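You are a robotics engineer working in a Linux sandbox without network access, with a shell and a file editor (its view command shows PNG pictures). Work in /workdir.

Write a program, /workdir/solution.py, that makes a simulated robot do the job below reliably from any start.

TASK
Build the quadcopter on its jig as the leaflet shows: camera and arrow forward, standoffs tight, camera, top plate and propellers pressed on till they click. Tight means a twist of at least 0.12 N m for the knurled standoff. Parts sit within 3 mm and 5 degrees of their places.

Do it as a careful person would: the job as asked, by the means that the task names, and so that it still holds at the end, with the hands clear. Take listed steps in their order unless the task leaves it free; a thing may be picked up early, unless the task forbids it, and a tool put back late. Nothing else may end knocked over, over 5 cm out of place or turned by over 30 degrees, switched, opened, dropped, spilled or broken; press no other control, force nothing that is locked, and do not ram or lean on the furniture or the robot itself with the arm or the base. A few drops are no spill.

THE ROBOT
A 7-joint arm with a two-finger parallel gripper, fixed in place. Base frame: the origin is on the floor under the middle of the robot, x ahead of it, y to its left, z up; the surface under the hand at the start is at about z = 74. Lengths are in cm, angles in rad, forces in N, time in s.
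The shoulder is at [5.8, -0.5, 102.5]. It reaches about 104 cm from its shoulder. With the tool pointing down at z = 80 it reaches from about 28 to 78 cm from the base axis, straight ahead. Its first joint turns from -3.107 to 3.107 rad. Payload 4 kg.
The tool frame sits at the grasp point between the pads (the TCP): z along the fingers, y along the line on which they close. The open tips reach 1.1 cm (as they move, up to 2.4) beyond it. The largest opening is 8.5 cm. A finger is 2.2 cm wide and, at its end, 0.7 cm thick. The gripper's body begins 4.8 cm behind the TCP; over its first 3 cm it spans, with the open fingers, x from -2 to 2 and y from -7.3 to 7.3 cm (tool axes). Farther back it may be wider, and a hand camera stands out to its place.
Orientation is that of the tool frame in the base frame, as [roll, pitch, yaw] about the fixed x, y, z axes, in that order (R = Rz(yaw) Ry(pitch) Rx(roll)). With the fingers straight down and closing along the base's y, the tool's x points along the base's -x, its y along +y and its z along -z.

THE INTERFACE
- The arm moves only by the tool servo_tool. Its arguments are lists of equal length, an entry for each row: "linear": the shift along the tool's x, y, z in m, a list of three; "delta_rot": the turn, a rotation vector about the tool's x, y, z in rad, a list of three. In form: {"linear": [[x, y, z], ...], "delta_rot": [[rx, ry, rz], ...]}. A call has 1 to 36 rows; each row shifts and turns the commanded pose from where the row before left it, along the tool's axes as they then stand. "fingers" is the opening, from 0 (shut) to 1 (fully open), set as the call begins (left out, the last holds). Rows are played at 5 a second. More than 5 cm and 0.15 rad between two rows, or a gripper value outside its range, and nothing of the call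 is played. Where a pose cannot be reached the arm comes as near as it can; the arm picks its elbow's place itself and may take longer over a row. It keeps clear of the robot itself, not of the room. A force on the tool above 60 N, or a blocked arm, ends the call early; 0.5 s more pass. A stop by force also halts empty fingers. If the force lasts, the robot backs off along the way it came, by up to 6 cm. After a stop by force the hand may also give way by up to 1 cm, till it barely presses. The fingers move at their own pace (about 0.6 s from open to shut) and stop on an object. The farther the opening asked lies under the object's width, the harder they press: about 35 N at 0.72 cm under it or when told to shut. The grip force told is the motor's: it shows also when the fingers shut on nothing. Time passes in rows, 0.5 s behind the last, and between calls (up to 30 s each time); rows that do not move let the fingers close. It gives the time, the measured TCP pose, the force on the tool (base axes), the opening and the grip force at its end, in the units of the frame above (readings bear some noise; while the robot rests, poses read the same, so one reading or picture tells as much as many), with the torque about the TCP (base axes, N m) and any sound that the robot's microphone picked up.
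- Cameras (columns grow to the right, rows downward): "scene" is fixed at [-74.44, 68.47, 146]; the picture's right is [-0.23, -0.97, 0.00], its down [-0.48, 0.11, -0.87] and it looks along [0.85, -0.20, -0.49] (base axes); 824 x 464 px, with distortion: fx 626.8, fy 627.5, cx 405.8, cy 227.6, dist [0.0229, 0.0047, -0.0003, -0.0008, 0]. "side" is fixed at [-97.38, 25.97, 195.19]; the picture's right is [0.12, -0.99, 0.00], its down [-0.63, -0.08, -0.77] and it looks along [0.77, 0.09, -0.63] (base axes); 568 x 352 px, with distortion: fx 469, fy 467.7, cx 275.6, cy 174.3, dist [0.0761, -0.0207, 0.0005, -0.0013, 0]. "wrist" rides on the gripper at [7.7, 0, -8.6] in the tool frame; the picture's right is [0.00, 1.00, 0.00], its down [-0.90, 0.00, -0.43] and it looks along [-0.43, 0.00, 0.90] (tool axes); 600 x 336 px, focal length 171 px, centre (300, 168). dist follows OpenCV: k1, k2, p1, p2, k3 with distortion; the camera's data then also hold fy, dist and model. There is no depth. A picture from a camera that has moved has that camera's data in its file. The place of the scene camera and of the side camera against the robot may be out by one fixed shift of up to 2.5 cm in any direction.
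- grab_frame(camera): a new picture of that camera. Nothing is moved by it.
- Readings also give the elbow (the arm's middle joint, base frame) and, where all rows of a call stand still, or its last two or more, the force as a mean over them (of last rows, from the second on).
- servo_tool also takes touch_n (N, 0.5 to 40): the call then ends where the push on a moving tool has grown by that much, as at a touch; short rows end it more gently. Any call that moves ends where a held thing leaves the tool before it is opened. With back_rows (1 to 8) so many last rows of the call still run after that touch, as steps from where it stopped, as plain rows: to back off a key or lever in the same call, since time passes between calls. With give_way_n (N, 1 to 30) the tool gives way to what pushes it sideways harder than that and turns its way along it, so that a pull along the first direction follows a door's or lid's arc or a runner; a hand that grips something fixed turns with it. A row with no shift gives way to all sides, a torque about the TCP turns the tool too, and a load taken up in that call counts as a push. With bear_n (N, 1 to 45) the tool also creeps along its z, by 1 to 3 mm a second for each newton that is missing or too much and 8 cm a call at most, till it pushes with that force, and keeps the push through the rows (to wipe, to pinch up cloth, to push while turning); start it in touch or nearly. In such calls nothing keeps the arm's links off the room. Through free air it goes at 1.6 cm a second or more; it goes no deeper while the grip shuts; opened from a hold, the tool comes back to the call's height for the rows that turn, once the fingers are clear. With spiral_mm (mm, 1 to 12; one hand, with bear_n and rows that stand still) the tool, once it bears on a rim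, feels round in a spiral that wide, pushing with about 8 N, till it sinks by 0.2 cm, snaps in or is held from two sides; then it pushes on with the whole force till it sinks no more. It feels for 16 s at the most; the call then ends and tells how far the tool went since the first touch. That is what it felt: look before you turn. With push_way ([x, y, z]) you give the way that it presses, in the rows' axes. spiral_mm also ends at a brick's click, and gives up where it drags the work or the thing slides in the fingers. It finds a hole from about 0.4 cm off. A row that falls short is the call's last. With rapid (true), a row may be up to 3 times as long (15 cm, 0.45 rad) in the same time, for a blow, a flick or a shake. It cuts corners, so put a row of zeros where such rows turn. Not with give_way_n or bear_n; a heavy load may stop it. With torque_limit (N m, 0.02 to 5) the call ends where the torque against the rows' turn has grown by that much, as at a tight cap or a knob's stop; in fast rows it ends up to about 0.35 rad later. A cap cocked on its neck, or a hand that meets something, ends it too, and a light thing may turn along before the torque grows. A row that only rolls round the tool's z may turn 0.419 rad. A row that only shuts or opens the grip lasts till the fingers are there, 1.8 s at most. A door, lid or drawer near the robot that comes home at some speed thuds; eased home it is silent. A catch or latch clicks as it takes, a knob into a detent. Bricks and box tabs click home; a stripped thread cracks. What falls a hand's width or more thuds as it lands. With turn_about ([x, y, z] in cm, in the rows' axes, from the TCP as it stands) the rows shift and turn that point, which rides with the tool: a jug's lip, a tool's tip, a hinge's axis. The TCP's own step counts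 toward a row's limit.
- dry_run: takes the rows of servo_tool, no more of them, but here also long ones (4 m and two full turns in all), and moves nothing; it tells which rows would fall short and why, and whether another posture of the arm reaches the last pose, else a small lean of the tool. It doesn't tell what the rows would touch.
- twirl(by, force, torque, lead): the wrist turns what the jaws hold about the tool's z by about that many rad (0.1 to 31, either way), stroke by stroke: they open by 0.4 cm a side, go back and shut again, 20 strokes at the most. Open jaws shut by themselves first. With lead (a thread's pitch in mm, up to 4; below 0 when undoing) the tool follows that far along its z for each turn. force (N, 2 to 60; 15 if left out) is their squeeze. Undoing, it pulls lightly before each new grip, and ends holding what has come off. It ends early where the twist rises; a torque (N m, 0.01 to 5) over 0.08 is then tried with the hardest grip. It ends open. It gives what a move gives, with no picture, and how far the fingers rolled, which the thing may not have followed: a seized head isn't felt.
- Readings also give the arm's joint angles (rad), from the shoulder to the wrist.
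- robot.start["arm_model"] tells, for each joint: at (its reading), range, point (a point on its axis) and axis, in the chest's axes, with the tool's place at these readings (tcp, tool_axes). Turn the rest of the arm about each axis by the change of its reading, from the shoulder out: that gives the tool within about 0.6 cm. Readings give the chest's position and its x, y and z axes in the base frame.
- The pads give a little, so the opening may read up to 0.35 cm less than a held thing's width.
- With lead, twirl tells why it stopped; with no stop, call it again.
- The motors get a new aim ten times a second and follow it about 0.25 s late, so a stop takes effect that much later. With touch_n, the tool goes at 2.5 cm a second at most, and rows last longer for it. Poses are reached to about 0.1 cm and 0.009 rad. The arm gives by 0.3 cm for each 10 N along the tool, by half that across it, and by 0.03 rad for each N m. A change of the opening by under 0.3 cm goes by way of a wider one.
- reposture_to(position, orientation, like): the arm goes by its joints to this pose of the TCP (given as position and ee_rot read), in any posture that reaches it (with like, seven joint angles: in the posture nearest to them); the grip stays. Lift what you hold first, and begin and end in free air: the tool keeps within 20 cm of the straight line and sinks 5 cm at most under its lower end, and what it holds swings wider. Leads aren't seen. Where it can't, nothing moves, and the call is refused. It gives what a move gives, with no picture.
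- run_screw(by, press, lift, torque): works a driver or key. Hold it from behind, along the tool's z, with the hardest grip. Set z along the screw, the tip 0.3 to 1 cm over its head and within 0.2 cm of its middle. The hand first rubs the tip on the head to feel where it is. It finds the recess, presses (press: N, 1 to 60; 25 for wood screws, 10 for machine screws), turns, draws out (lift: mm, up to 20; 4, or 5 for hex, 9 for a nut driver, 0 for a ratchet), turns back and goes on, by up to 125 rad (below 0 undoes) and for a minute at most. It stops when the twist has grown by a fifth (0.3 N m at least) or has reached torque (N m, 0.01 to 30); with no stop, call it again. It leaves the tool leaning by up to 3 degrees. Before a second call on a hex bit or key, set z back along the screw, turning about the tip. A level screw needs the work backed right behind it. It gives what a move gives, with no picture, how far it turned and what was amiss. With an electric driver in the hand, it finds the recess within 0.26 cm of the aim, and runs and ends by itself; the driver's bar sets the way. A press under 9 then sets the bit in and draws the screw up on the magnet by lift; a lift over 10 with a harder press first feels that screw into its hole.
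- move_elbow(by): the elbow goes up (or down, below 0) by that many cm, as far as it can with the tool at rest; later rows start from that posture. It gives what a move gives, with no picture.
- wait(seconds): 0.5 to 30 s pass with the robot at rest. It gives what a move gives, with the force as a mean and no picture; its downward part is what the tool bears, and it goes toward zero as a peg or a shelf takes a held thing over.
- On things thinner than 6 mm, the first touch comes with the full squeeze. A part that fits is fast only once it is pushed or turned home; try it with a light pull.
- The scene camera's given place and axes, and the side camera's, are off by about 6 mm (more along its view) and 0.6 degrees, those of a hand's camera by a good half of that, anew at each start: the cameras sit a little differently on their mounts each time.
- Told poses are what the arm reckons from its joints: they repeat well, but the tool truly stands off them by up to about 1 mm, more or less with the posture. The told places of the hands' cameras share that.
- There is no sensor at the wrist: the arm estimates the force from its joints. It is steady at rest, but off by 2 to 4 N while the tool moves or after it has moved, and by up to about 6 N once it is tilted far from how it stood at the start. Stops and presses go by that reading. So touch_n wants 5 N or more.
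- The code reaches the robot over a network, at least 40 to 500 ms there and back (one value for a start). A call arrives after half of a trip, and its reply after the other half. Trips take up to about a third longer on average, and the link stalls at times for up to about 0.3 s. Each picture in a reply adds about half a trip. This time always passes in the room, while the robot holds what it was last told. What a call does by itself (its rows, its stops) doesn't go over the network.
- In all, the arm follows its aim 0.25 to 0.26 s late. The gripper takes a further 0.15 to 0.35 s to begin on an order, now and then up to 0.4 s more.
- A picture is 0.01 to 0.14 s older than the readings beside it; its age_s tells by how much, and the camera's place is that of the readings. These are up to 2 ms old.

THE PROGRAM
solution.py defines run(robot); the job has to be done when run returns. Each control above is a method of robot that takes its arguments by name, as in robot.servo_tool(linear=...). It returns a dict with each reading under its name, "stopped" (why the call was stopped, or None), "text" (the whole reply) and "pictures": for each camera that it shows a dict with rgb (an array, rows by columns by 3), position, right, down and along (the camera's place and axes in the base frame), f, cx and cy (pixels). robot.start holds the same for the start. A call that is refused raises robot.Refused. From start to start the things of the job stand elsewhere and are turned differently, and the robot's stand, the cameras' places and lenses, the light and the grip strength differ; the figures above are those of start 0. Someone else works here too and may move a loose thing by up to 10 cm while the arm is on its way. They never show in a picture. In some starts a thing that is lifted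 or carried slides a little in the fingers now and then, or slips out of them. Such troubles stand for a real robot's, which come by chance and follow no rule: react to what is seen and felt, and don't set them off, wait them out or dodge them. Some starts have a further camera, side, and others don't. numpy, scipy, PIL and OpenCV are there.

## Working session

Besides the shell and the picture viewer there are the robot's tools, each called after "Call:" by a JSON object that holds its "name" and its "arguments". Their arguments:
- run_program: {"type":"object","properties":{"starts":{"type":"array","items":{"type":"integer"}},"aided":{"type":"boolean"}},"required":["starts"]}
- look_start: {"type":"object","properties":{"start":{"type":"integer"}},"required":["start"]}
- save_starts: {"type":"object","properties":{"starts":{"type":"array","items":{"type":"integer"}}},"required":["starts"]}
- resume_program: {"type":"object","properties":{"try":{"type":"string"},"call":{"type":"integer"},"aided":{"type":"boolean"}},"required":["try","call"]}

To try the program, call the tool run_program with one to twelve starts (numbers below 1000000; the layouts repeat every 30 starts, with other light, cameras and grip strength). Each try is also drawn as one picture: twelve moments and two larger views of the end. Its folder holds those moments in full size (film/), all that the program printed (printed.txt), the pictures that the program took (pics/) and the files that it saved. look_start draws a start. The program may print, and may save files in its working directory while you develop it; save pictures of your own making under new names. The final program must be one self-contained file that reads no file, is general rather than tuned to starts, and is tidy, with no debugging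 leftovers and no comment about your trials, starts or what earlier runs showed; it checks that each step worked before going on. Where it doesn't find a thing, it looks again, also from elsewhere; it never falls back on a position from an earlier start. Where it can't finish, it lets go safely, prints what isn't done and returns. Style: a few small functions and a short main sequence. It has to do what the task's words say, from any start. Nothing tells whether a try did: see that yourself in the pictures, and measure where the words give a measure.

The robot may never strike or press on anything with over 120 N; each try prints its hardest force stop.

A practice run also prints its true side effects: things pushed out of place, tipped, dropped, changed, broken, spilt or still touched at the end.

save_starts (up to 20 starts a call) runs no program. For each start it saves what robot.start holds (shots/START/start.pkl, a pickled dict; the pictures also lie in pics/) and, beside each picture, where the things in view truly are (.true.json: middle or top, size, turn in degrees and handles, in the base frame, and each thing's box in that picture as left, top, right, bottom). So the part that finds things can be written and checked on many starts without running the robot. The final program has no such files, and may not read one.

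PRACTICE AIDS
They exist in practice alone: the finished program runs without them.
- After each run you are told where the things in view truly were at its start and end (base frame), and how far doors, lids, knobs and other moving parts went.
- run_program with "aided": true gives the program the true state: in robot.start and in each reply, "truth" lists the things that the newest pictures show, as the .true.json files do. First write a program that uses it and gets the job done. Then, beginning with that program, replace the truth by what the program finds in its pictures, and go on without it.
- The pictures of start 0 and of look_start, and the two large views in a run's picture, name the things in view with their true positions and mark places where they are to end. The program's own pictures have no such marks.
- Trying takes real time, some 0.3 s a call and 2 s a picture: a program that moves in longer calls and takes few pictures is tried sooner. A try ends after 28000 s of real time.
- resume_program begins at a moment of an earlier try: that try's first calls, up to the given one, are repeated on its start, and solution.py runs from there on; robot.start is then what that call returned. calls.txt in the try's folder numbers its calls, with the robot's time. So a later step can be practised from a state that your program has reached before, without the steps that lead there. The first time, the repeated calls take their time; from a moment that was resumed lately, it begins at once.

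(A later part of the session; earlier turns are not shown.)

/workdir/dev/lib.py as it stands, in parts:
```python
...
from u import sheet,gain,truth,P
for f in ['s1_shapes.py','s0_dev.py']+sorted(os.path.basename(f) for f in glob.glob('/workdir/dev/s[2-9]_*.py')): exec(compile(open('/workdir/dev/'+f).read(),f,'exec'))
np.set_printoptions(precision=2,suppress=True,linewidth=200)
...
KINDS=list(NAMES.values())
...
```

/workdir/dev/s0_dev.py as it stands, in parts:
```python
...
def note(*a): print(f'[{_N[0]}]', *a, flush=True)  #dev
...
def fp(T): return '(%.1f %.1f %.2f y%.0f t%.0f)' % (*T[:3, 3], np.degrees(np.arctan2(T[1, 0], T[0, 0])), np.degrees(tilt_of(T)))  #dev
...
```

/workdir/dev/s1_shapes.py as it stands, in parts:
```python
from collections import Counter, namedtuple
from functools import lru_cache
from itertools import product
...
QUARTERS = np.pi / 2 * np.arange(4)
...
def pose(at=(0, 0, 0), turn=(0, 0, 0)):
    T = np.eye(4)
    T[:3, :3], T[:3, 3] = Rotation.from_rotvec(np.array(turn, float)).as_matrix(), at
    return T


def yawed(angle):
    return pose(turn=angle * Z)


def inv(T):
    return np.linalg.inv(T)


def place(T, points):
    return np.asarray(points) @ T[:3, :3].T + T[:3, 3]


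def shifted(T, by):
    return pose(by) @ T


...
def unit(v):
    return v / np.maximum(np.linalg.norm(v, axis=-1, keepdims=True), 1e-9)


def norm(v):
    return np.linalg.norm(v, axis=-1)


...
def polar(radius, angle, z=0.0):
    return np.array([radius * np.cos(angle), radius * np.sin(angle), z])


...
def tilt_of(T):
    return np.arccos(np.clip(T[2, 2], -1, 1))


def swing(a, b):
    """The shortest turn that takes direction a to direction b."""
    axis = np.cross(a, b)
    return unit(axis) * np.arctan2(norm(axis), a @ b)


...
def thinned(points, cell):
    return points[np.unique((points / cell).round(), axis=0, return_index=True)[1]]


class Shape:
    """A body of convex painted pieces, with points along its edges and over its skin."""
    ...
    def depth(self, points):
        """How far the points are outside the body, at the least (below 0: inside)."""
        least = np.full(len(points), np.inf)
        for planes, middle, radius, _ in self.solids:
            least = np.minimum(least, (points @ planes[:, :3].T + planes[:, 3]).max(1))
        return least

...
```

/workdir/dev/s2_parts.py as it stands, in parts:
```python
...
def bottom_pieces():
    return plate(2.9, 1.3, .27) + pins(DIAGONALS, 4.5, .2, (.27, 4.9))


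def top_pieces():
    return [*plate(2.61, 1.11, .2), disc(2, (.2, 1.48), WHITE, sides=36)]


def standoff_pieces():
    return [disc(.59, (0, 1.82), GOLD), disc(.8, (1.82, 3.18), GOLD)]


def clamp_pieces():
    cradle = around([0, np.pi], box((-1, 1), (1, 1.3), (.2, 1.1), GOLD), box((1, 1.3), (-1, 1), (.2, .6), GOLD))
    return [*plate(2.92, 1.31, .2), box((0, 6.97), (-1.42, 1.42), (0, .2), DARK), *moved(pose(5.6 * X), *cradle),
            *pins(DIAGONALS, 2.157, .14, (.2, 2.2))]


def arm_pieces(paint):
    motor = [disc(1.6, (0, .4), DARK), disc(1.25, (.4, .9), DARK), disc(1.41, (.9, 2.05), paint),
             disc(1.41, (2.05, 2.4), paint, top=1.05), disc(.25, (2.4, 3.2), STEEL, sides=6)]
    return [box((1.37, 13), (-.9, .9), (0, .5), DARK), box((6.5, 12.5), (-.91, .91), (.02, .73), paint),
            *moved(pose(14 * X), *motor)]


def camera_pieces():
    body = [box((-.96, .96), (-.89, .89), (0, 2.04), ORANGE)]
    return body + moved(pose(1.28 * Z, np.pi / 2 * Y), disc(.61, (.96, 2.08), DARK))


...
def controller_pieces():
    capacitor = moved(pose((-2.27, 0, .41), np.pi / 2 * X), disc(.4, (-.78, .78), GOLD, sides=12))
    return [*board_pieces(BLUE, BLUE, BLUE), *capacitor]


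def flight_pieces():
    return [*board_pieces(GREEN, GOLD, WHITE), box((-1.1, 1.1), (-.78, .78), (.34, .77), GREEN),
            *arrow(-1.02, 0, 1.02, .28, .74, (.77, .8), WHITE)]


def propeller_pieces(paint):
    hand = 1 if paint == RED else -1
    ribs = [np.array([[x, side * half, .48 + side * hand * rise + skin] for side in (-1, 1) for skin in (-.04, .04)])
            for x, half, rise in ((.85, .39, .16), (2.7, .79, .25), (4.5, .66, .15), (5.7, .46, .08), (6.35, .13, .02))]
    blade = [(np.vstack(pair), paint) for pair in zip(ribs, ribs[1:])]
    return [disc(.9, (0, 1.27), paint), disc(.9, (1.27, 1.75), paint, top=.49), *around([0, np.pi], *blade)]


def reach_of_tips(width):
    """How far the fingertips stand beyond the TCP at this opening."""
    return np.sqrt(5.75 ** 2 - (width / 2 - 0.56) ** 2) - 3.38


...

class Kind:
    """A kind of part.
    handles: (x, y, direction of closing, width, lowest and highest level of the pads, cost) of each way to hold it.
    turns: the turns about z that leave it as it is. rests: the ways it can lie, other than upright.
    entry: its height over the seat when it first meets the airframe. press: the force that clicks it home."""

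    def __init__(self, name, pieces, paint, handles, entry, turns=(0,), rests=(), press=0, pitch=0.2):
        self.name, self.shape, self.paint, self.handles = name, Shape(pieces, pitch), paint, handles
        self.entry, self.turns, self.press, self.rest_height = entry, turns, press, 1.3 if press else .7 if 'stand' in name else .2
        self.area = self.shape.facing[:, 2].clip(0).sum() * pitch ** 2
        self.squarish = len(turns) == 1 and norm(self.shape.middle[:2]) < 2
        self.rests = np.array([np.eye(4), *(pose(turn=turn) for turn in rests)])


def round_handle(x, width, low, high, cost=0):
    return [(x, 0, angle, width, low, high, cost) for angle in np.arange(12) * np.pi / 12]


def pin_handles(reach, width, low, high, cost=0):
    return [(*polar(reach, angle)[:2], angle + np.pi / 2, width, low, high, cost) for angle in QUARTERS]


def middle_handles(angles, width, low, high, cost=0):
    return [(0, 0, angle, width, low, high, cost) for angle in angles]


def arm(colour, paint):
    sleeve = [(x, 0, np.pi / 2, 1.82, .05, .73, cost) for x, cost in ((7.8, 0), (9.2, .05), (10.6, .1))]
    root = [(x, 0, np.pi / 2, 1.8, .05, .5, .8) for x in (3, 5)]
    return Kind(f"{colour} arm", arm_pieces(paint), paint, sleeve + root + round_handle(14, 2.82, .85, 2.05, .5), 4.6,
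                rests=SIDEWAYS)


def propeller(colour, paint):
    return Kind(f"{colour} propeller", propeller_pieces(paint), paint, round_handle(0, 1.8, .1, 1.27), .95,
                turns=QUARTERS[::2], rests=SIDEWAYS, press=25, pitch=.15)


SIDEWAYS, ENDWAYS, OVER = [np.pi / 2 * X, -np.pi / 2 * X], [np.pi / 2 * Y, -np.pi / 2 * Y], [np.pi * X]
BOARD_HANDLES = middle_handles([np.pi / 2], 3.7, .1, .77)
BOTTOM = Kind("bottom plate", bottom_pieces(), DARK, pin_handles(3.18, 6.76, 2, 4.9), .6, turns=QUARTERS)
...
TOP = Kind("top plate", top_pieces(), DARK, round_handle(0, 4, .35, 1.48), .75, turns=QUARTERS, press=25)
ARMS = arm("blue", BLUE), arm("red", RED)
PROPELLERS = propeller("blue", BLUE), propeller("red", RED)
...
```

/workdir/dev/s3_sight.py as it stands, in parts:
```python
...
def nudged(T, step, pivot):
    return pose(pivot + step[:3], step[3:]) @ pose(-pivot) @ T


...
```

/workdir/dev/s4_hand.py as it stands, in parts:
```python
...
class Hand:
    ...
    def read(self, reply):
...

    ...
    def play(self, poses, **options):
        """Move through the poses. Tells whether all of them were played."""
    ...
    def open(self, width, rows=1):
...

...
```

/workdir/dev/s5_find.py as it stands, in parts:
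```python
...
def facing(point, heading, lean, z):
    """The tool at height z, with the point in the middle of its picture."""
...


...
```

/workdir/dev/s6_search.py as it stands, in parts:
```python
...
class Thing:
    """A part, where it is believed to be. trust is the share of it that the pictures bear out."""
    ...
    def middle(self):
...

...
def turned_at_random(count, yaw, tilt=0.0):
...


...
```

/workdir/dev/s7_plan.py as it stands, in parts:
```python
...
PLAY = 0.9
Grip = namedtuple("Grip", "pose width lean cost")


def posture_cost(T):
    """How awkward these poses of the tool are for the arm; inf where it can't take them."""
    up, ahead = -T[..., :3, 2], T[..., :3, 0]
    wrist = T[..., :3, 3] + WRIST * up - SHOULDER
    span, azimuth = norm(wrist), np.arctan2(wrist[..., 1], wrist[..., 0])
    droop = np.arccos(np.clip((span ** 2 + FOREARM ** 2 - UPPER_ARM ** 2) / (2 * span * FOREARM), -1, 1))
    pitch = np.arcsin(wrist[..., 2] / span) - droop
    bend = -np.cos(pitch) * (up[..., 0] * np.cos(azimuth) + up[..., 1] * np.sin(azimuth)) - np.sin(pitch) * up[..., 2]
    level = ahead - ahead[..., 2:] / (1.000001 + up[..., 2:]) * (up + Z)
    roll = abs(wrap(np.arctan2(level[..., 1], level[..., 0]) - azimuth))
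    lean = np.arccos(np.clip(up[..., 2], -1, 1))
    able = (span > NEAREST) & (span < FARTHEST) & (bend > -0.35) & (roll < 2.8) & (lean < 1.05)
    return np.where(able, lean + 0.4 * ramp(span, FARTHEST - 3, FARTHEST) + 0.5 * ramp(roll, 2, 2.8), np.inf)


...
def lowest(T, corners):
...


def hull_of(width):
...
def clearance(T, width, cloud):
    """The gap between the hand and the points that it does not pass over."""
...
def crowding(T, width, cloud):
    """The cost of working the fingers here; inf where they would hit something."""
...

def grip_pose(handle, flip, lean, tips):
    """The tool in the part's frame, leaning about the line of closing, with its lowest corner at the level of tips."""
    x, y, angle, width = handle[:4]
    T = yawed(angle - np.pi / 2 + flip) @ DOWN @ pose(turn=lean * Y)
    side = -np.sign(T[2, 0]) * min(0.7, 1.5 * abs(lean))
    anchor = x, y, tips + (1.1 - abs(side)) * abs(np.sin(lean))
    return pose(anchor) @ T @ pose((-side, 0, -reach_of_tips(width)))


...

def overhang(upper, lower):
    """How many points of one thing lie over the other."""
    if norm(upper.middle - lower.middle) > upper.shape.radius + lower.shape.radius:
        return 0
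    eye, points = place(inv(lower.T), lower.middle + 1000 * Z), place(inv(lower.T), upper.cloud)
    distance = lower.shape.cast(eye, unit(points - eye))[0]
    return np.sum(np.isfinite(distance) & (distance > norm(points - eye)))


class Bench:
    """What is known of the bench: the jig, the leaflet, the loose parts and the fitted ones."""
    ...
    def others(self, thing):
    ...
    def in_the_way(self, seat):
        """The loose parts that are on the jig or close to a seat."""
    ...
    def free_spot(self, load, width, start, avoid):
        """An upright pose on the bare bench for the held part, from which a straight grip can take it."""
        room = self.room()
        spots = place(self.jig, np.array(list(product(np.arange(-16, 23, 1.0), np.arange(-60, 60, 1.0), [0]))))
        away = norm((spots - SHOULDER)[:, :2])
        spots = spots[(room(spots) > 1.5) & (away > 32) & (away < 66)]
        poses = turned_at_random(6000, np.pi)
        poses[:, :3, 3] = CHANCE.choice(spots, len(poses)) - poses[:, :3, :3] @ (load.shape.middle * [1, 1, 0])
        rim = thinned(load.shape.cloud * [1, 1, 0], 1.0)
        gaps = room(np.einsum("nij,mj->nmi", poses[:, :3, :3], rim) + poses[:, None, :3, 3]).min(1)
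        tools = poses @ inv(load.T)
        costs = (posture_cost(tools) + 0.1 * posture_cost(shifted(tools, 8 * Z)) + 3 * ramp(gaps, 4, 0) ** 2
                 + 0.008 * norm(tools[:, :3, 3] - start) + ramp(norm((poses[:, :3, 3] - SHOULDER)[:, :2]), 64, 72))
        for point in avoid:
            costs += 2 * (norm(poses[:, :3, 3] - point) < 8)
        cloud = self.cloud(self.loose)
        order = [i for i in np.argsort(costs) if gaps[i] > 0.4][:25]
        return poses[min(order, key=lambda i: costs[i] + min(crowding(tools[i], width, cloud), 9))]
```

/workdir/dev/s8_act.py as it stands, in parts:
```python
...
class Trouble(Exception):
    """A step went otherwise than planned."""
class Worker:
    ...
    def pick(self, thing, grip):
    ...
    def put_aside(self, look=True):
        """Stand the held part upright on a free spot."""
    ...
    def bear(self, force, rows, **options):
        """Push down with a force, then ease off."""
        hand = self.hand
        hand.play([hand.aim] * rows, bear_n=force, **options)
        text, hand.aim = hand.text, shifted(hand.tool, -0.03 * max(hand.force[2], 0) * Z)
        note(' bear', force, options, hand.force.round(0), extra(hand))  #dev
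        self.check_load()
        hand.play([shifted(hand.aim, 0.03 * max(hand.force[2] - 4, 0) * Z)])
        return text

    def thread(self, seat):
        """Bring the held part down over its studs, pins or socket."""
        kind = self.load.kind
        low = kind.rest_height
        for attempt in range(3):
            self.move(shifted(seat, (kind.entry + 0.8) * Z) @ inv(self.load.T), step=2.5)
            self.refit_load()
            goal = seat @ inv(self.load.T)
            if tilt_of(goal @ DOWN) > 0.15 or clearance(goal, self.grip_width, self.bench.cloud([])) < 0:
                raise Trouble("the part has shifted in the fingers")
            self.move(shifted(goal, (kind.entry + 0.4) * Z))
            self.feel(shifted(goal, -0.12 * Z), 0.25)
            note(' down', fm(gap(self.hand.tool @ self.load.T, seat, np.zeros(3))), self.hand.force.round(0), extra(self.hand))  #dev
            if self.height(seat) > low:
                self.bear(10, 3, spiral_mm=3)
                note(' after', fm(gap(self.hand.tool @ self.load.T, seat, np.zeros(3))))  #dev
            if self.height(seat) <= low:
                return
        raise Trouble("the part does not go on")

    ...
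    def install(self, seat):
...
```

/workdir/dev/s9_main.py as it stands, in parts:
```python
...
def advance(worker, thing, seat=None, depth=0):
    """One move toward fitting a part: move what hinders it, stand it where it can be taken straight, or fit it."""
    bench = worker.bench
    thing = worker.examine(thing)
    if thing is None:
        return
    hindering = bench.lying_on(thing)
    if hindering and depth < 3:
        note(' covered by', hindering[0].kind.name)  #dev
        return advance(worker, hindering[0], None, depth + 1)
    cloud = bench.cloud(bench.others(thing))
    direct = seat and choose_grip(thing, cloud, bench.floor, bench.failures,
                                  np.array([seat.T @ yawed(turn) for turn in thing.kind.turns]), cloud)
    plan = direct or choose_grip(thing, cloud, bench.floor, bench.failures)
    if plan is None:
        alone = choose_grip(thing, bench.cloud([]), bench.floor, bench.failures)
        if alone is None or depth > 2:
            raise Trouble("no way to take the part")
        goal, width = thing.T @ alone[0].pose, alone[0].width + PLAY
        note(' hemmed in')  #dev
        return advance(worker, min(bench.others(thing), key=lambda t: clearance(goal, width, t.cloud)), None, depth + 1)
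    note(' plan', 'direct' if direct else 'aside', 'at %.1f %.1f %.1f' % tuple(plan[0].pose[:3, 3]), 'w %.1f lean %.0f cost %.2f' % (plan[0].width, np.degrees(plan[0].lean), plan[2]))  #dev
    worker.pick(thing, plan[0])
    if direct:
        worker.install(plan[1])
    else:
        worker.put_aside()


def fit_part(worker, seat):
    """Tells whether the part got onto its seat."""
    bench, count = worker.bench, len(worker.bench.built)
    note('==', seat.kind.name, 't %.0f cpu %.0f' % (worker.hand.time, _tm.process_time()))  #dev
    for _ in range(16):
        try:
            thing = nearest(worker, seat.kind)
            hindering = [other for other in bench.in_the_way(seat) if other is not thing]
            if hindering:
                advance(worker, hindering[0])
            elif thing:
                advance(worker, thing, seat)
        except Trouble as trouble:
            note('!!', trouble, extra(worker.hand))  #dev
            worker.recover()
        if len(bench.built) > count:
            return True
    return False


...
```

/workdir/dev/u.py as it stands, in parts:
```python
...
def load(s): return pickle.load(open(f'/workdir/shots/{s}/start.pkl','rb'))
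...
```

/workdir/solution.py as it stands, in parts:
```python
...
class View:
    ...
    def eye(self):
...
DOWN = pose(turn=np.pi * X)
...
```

```bash
cd /workdir/dev; python3 - <<'E'
s=open('s2_parts.py').read()
a=s.index('class Kind:'); b=s.index("ARMS = arm(")
s=s[:a]+'''class Kind:
    """A kind of part.
    entry: its height over the seat when it first meets the airframe; stop: where it may come to rest unforced.
    press: the force that clicks it home. turns: the turns about z that leave it as it is.
    rests: the ways it can lie. steady: the tilt from which it rights itself."""

    def __init__(self, name, pieces, paint, handles, entry, stop=0.2, press=0, turns=(0,), rests=(), steady=0, pitch=0.2):
        self.name, self.shape, self.paint, self.handles = name, Shape(pieces, pitch), paint, handles
        self.entry, self.stop, self.press, self.turns, self.steady = entry, stop, press, turns, steady
        self.rests = np.array([np.eye(4), *(pose(turn=turn) for turn in rests)])
        self.area = self.shape.facing[:, 2].clip(0).sum() * pitch ** 2
        self.squarish = len(turns) == 1 and norm(self.shape.middle[:2]) < 2


# A handle is a pair of lines for the pads. Its frame lies midway between their lower ends, y across, z along them.
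Handle = namedtuple("Handle", "frame width height cost")


def handle(at, across, width, height, cost=0, up=Z):
    frame = pose(at)
    frame[:3, :3] = np.c_[np.cross(across, up), across, up]
    return [Handle(frame, width, height, cost)]


def round_handle(at, *measures):
    return [h for angle in np.arange(12) * np.pi / 12 for h in handle(at, polar(1, angle), *measures)]


def pin_handles(reach, z, *measures):
    return [h for angle in QUARTERS for h in handle(polar(reach, angle, z), polar(1, angle + np.pi / 2), *measures)]


def flat_handles(x, z, thick, half):
    """Across the thickness of a part that lies on its side."""
    return [h for side in (-1, 1) for h in handle((x, -side * half, z), Z, thick, 2 * half, .5, side * Y)]


def arm(colour, paint):
    sleeve = [h for x, cost in ((7.8, 0), (9.2, .05), (10.6, .1)) for h in handle((x, 0, .05), Y, 1.82, .68, cost)]
    root = handle((3, 0, .05), Y, 1.8, .45, .8) + handle((5, 0, .05), Y, 1.8, .45, .8)
    handles = sleeve + root + round_handle((14, 0, .85), 2.82, 1.2, .5) + flat_handles(9.5, .37, .73, .6)
    return Kind(f"{colour} arm", arm_pieces(paint), paint, handles, 4.6, rests=SIDEWAYS, steady=.55)


def propeller(colour, paint):
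    handles = round_handle((0, 0, .1), 1.8, 1.17) + handle((0, 0, .8), X, 1.8, .47, .5) + flat_handles(0, .87, 1.75, .5)
    return Kind(f"{colour} propeller", propeller_pieces(paint), paint, handles, .95, 1.3, 25, QUARTERS[::2],
                SIDEWAYS, .55, pitch=.15)


SIDEWAYS, ENDWAYS, OVER = [np.pi / 2 * X, -np.pi / 2 * X], [np.pi / 2 * Y, -np.pi / 2 * Y], [np.pi * X]
BOTTOM = Kind("bottom plate", bottom_pieces(), DARK, pin_handles(3.18, 2, 6.76, 2.9), .6, turns=QUARTERS)
CLAMP = Kind("clamp plate", clamp_pieces(), DARK,
             pin_handles(1.4, .7, 3.33, 1.5) + handle((5.6, 0, .3), Y, 2.6, .8, .6)
             + handle(.7 * Z, unit(X + Y), 4.6, 1.5, .4) + handle(.7 * Z, unit(X - Y), 4.6, 1.5, .4), 4.1)
STANDOFF = Kind("standoff", standoff_pieces(), GOLD, round_handle(1.9 * Z, 1.6, 1.28) + handle(1.6 * Z, X, 1.6, 1.5, 1, -Z),
                3.9, .7, turns=np.arange(12) * np.pi / 6, rests=SIDEWAYS + OVER, pitch=.12)
CAMERA = Kind("camera", camera_pieces(), ORANGE,
              handle(.7 * Z, Y, 1.78, 1.34) + handle(1.4 * Z, Y, 1.78, 1.4, 0, -Z) + handle((.56, 0, .7), X, 3.04, 1.2, .8),
              .9, 1.3, 25, rests=SIDEWAYS + ENDWAYS + OVER, steady=.5, pitch=.12)
CONTROLLER = Kind("speed controller", controller_pieces(), BLUE, handle(.1 * Z, Y, 3.7, .67), 2.4, .4, pitch=.15)
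FLIGHT = Kind("flight controller", flight_pieces(), GREEN, handle(.1 * Z, Y, 3.7, .67), 1.6, .4, pitch=.15)
TOP = Kind("top plate", top_pieces(), DARK, round_handle(.35 * Z, 4, 1.13), .75, 1, 25, QUARTERS)
'''+s[b:]
s=s.replace("handle(1.6 * Z, X, 1.6, 1.5, 1, -Z)","handle(2.8 * Z, X, 1.6, 1, 1, -Z)")
open('s2_parts.py','w').write(s)

s=open('s7_plan.py').read()
s=s.replace('Grip = namedtuple("Grip", "pose width lean cost")\n','STEEPEST = 1.0\n')
s=s.replace("(lean < 1.05)","(lean < STEEPEST + 0.15)")
a=s.index('def grip_pose('); b=s.index('def overhang(')
s=s[:a]+'''def setting_down(kind, held, width):
    """The most upright way to put a held part on the bench, as its pose over the bench's level; None if there is none."""
    for rest in kind.rests:
        tool = rest @ inv(held)
        lean = swing(-tool[:3, 2], Z)
        excess = max(norm(lean) - STEEPEST, 0)
        T = pose(turn=unit(lean) * excess) @ rest
        T = shifted(T, -lowest(T, kind.shape.corners) * Z)
        if excess < kind.steady + 0.06 and lowest(T @ inv(held), hull_of(width).corners) > -0.08:
            return T, tilt_of(rest) + 0.5 * excess
    return None, np.inf


class Grip:
    """A pose of the tool in a part's frame."""

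    def __init__(self, kind, T, width, cost):
        self.kind, self.pose, self.width = kind, T, width
        self.lean = np.arccos(np.clip(-T[2, 2], -1, 1))
        blind = T[:2, 0] @ T[:2, 3] > 5
        self.cost = cost + 0.3 * blind

    @cached_property
    def extra(self):
        """What it costs if the grip can't stand the part upright; inf if the hand would hit the part itself."""
        cloud = self.kind.shape.cloud
        if min(hull_of(self.width + play).depth(place(inv(self.pose), cloud)).min() for play in (0.3, PLAY)) < 0.03:
            return np.inf
        return 2 * setting_down(self.kind, inv(self.pose), self.width)[1]


@lru_cache(None)
def pad_poses(width, height, steep):
    """Poses of the tool on a handle, leaning about the line of closing, each with what it costs."""
    line, poses = np.linspace(0.01, height, 12)[:, None] * Z, []
    for flip, lean in product((0, np.pi), np.arange(-9, 10) * np.pi / 18):
        T = yawed(flip) @ DOWN @ pose(turn=lean * Y)
        low = -np.sign(T[2, 0] + 1e-9)
        corner, inward = (1.1 * low, 0, reach_of_tips(width)), -low * np.sign(T[0, 0])
        aslant = steep and abs(lean) > 0.6
        offsets = (.9, .6, .3, -.3, -.6) if aslant else [max(0.3, 1.1 - 1.7 * abs(lean))] * int(abs(lean) < 0.9)
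        for offset, level in product(offsets, (-.4, 0, .2, .4, .6)[1 - aslant:]):
            G = pose((-inward * offset, 0, level * height)) @ T @ inv(pose(corner))
            on_pad = place(inv(G), line)
            share = np.mean((abs(on_pad[:, 0]) < 1.11) & (on_pad[:, 2] < corner[2]))
            if share > 0.3:
                poses.append((G, 0.5 * abs(lean) + 3 * (1 - share) ** 2 + 0.2 * abs(level)))
    return poses


@lru_cache(None)
def grips_of(kind):
    return [Grip(kind, frame @ G, width, cost + more) for frame, width, height, cost in kind.handles
            for G, more in pad_poses(width, height, len(kind.rests) > 1)]


Plan = namedtuple("Plan", "grip seat cost")


def choose_grip(thing, cloud, floor, failures, seats=None):
    """The cheapest grip on the thing. With seats, only one that also works at one of them."""
    limit = 0.01 if thing.kind is STANDOFF else 0.36
    grips = [grip for grip in grips_of(thing.kind) if seats is None or grip.lean < limit]
    poses = np.array([grip.pose for grip in grips])
    tools = thing.T @ poses
    costs = [grip.cost for grip in grips] + posture_cost(tools) + 0.1 * posture_cost(shifted(tools, 3 * Z))
    for T in failures:
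        costs += 1.2 * (norm(tools[:, :3, 3] - T[:3, 3]) < 1.5) * (abs(tools[:, :3, 1] @ T[:3, 1]) > 0.95)
    there = np.zeros((1, len(grips)))
    if seats is not None:
        there = posture_cost(seats[:, None] @ poses) + posture_cost(shifted(seats[:, None] @ poses, 3 * Z))
    near = cloud[norm(cloud - thing.middle) < 40]
    best = Plan(None, None, np.inf)
    for i in np.argsort(costs + there.min(0)):
        grip = grips[i]
        if costs[i] + there[:, i].min() >= best.cost:
            break
        if lowest(tools[i], hull_of(grip.width).corners) < floor or costs[i] + grip.extra >= best.cost:
            continue
        cost = costs[i] + grip.extra + crowding(tools[i], grip.width, near)
        for k in np.argsort(there[:, i]):
            if cost + there[k, i] < best.cost:
                seat = None if seats is None else seats[k]
                total = cost + there[k, i] + (0 if seat is None else crowding(seat @ grip.pose, grip.width, cloud))
                if total < best.cost:
                    best = Plan(grip, seat, total)
    return best


'''+s[b:]
s=s.replace('''        """An upright pose on the bare bench for the held part, from which a straight grip can take it."""
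        room = self.room()''','''        """A pose on the bare bench for the held part, from which it is easy to take again."""
        room, rest = self.room(), setting_down(load.kind, load.T, width)[0]
        rest = load.kind.rests[0] if rest is None else rest''')
s=s.replace("""        poses = turned_at_random(6000, np.pi)
        poses[:, :3, 3] = CHANCE.choice(spots, len(poses)) - poses[:, :3, :3] @ (load.shape.middle * [1, 1, 0])
        rim = thinned(load.shape.cloud * [1, 1, 0], 1.0)
""","""        poses = turned_at_random(6000, np.pi) @ shifted(rest, -place(rest, load.shape.middle) * [1, 1, 0])
        poses[:, :3, 3] += CHANCE.choice(spots, len(poses))
        rim = thinned(load.shape.cloud, 1.5)
""")
open('s7_plan.py','w').write(s)
s=open('s1_shapes.py').read()
s=s.replace("import lru_cache","import cached_property, lru_cache")
open('s1_shapes.py','w').write(s)
s=open('s8_act.py').read()
s=s.replace("low = kind.rest_height","low = kind.stop")
s=s.replace("hand.play([hand.aim] * rows, bear_n=force, **options)","hand.play([hand.aim] * rows, bear_n=force, push_way=(-hand.aim[2, :3]).tolist(), **options)")
s=s.replace("tilt_of(goal @ DOWN) > 0.15 or","tilt_of(goal @ DOWN) > (0.12 if kind is STANDOFF else 0.5) or")
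open('s8_act.py','w').write(s)
s=open('s9_main.py').read()
a=s.index("    cloud = bench.cloud(bench.others(thing))"); b=s.index("def fit_part")
s=s[:a]+'''    cloud = bench.cloud(bench.others(thing))
    plan = choose_grip(thing, cloud, bench.floor, bench.failures)
    if plan.grip is None:
        grip = choose_grip(thing, bench.cloud([]), bench.floor, bench.failures).grip
        if grip is None or depth > 2:
            raise Trouble("no way to take the part")
        note(' hemmed in')  #dev
        closest = min(bench.others(thing), key=lambda t: clearance(thing.T @ grip.pose, grip.width + PLAY, t.cloud))
        return advance(worker, closest, None, depth + 1)
    if seat:
        direct = choose_grip(thing, cloud, bench.floor, bench.failures, seat.T @ np.array([yawed(a) for a in thing.kind.turns]))
        plan = direct if direct.cost < plan.cost + 1.5 + thing.moves else plan
    note(' plan', 'aside' if plan.seat is None else 'direct', 'at %.1f %.1f %.1f' % tuple(plan.grip.pose[:3, 3]), 'w %.1f lean %.0f cost %.2f' % (plan.grip.width, np.degrees(plan.grip.lean), plan.cost))  #dev
    worker.pick(thing, plan.grip)
    if plan.seat is None:
        worker.put_aside()
    else:
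        worker.install(plan.seat)


'''+s[b:]
s=s.replace(" + thing.moves"," + 0.5 * worker.tries")
s=s.replace("    for _ in range(16):\n","    for worker.tries in range(16):\n")
open('s9_main.py','w').write(s)
E
cat > tplan.py <<'E'
from lib import *
import warnings; warnings.simplefilter('ignore')
t0=time.time()
for k in KINDS: print(k.name,len(grips_of(k)),round(time.time()-t0,1),end='; ')
D={**pickle.load(open('/tmp/det0.pkl','rb')),**pickle.load(open('/tmp/det6.pkl','rb'))}; KN={k.name:k for k in KINDS}
for s,(J,lf,F) in D.items():
    b=Bench(J,lf); b.loose=[Thing(KN[n],T,tr) for n,T,tr in F]; out=[]; t0=time.time()
    def aside(t,p):
        sp=b.free_spot(Thing(t.kind,inv(p.grip.pose)),p.grip.width,t.middle,[]); tl=tilt_of(sp)
        out.append('[%s L%.0f %.1f t%.0f]'%(t.kind.name,np.degrees(p.grip.lean),p.cost,np.degrees(tl)))
        if tl<.7: sp=nudged(sp,np.r_[0,0,0,swing(sp[:3,2],Z)],sp[:3,3]); sp[2,3]=b.floor
        t.T=sp
    for seat in b.airframe:
        c=[t for t in b.loose if t.kind is seat.kind]
        for t in b.in_the_way(seat):
            if c and t is c[0]: continue
            p=choose_grip(t,b.cloud(b.others(t)),b.floor,[])
            if p.grip is None: out.append('CLEAR-NONE '+t.kind.name); continue
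            aside(t,p); out[-1]='c%.1f'%p.cost
        for i in range(3 if c else 0):
            t=c[0]; seats=np.array([seat.T@yawed(a) for a in t.kind.turns]); cl=b.cloud(b.others(t))
            d=choose_grip(t,cl,b.floor,[],seats); p=choose_grip(t,cl,b.floor,[])
            if p.grip is None: out.append('NONE %s %s'%(t.kind.name,fp(inv(J)@t.T))); break
            if d.cost<p.cost+1.5: out.append('%.1f'%d.cost+('L%.0f'%np.degrees(d.grip.lean))*int(d.grip.lean>.01)); break
            aside(t,p)
        if c: b.loose.remove(t)
        b.built.append(seat)
    print('\n',s,'%.1fs'%(time.time()-t0),' '.join(out),end='')
E
python3 tplan.py
```

```text
top plate 864 0.0; blue arm 5856 0.2; red arm 5856 0.2; blue propeller 4860 0.4; red propeller 4860 0.4; speed controller 56 0.4; clamp plate 544 0.5; flight controller 56 0.5; standoff 4392 0.6; camera 1040 0.7; bottom plate 352 0.7; 
 0 2.2s c0.9 c0.0 c0.6 0.5 0.3 1.7L20 0.7 [red arm L90 1.8 t33] 0.0 0.4 [standoff L30 0.9 t0] 0.0 [standoff L60 2.3 t3] 0.0 0.0 0.0 0.2 0.4 1.3L20 0.0 0.0 0.0 0.0
 1 1.3s c0.0 c0.5 0.7L10 0.1 0.4 0.3 0.0 0.6 0.1 0.0 [standoff L10 0.6 t0] 0.0 0.0 [camera L0 0.0 t0] 0.7 0.3 1.1 0.0 0.8 0.0 0.0 0.0
 2 1.7s c0.4 c0.5 c0.0 1.5L20 0.1 0.6 0.6 [red arm L30 1.5 t0] 0.2 0.4 [standoff L10 0.4 t0] 0.0 0.0 0.0 0.0 0.3 0.4 0.8 0.1 0.4 0.8L10 0.7L10 [red propeller L90 1.9 t33] 0.0
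 3 1.1s c0.5 c0.5 0.3 2.2L20 0.3 0.6 0.1 0.6 0.0 0.0 0.0 0.0 [camera L40 1.2 t0] 0.2 0.5 0.3 0.0 0.1 0.6 0.1 0.0
 4 1.3s c0.5 c0.5 0.3 0.0 0.3 0.2 0.2 1.3L10 0.0 0.0 0.0 0.0 0.3 0.9 [flight controller L0 0.0 t0] 0.6 0.9L10 0.0 0.2 0.1 0.5
 5 0.6s c0.1 1.1L20 0.7 0.4 0.6 0.0 0.3 0.2 0.0 0.0 0.0 1.1 0.4 0.0 0.0 0.2 0.0 0.0
 6 1.8s c0.5 c0.3 c0.6 0.8L10 0.0 0.3 0.6 0.0 0.4 [standoff L20 0.7 t0] 0.0 [standoff L10 0.4 t0] 0.0 0.0 0.0 0.3 0.4 0.3 0.0 0.0 0.9 0.5 0.6L10
 7 1.4s c0.0 c0.0 0.1 1.2 0.6 2.0L20 0.3 0.2 [standoff L20 0.8 t0] 0.0 [standoff L20 0.8 t0] 0.0 0.0 0.0 0.3 1.1 0.3 0.0 0.0 0.5 0.4 0.5
 8 1.2s c0.2 c0.3 0.1 0.3 0.3 0.7 1.1 0.5 [standoff L150 9.0 t180] [standoff L120 6.6 t90] [standoff L60 1.7 t3] 0.0 0.1 0.0 1.1 0.6 0.0 0.0 0.1 0.1
 9 1.2s c0.6 0.1 0.1 0.9 0.4 1.2L10 1.7L10 [standoff L20 0.6 t0] 0.0 0.0 [standoff L10 0.4 t0] 0.0 0.0 0.3 0.4 0.3 0.0 0.0 0.5 0.5 0.0
 14 1.3s c0.3 c0.1 0.1 0.7 0.8 [blue arm L90 1.6 t33] 0.3 0.0 0.4 [standoff L10 0.4 t0] 0.0 0.0 0.0 0.0 1.1 0.3 0.3 0.7L10 0.0 0.0 0.0 1.8L20
 19 0.9s c0.5 c0.0 0.1 0.1 0.3 0.9 0.6 0.2 0.0 0.0 0.4 0.0 0.3 1.2 0.7 1.3L20 0.0 0.0 0.0 0.0
```

```bash
cd /workdir/dev && ls -la && cat mk.sh && wc -l s*.py
```

```text
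total 172
drwxr-xr-x 2 agent agent  4096 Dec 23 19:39 .
drwxr-xr-x 7 agent agent  4096 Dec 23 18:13 ..
-rw-r--r-- 1 agent agent  1824 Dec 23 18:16 ba.py
-rw-r--r-- 1 agent agent  4626 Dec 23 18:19 dims.pkl
-rw-r--r-- 1 agent agent  4356 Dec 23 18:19 dims.py
-rw-r--r-- 1 agent agent   176 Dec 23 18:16 he22.npy
-rw-r--r-- 1 agent agent  3073 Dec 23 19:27 lib.py
-rwxr-xr-x 1 agent agent   321 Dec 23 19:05 mk.sh
-rw-r--r-- 1 agent agent  3942 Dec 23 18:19 pm.py
-rw-r--r-- 1 agent agent  2247 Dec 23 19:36 s0_dev.py
-rw-r--r-- 1 agent agent  6473 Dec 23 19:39 s1_shapes.py
-rw-r--r-- 1 agent agent  9935 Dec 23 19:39 s2_parts.py
-rw-r--r-- 1 agent agent 11317 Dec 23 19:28 s3_sight.py
-rw-r--r-- 1 agent agent  4224 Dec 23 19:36 s4_hand.py
-rw-r--r-- 1 agent agent  4802 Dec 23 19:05 s5_find.py
-rw-r--r-- 1 agent agent  9565 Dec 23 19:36 s6_search.py
-rw-r--r-- 1 agent agent 11412 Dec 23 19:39 s7_plan.py
-rw-r--r-- 1 agent agent 12968 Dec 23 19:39 s8_act.py
-rw-r--r-- 1 agent agent  3955 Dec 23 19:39 s9_main.py
-rw-r--r-- 1 agent agent  1861 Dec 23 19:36 t.py
-rw-r--r-- 1 agent agent  1329 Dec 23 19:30 tdet.py
-rw-r--r-- 1 agent agent  1650 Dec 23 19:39 tplan.py
-rw-r--r-- 1 agent agent  2750 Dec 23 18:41 u.py
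-rw-r--r-- 1 agent agent  6268 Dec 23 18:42 x2.py
-rw-r--r-- 1 agent agent  2578 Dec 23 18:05 x_base.py
#!/bin/bash
# mk.sh [extra.py] : dev build ; mk.sh final : strip dev lines
cd /workdir/dev
if [ "$1" = final ]; then cat s[1-9]_*.py | grep -v '#dev$' > ../solution.py; else cat s1_*.py s0_dev.py s[2-9]_*.py $1 > ../solution.py; fi
python3 -c "import ast;ast.parse(open('../solution.py').read())" && wc -l ../solution.py
   23 s0_dev.py
  173 s1_shapes.py
  198 s2_parts.py
  224 s3_sight.py
   98 s4_hand.py
  100 s5_find.py
  195 s6_search.py
  230 s7_plan.py
  272 s8_act.py
   90 s9_main.py
 1603 total
```

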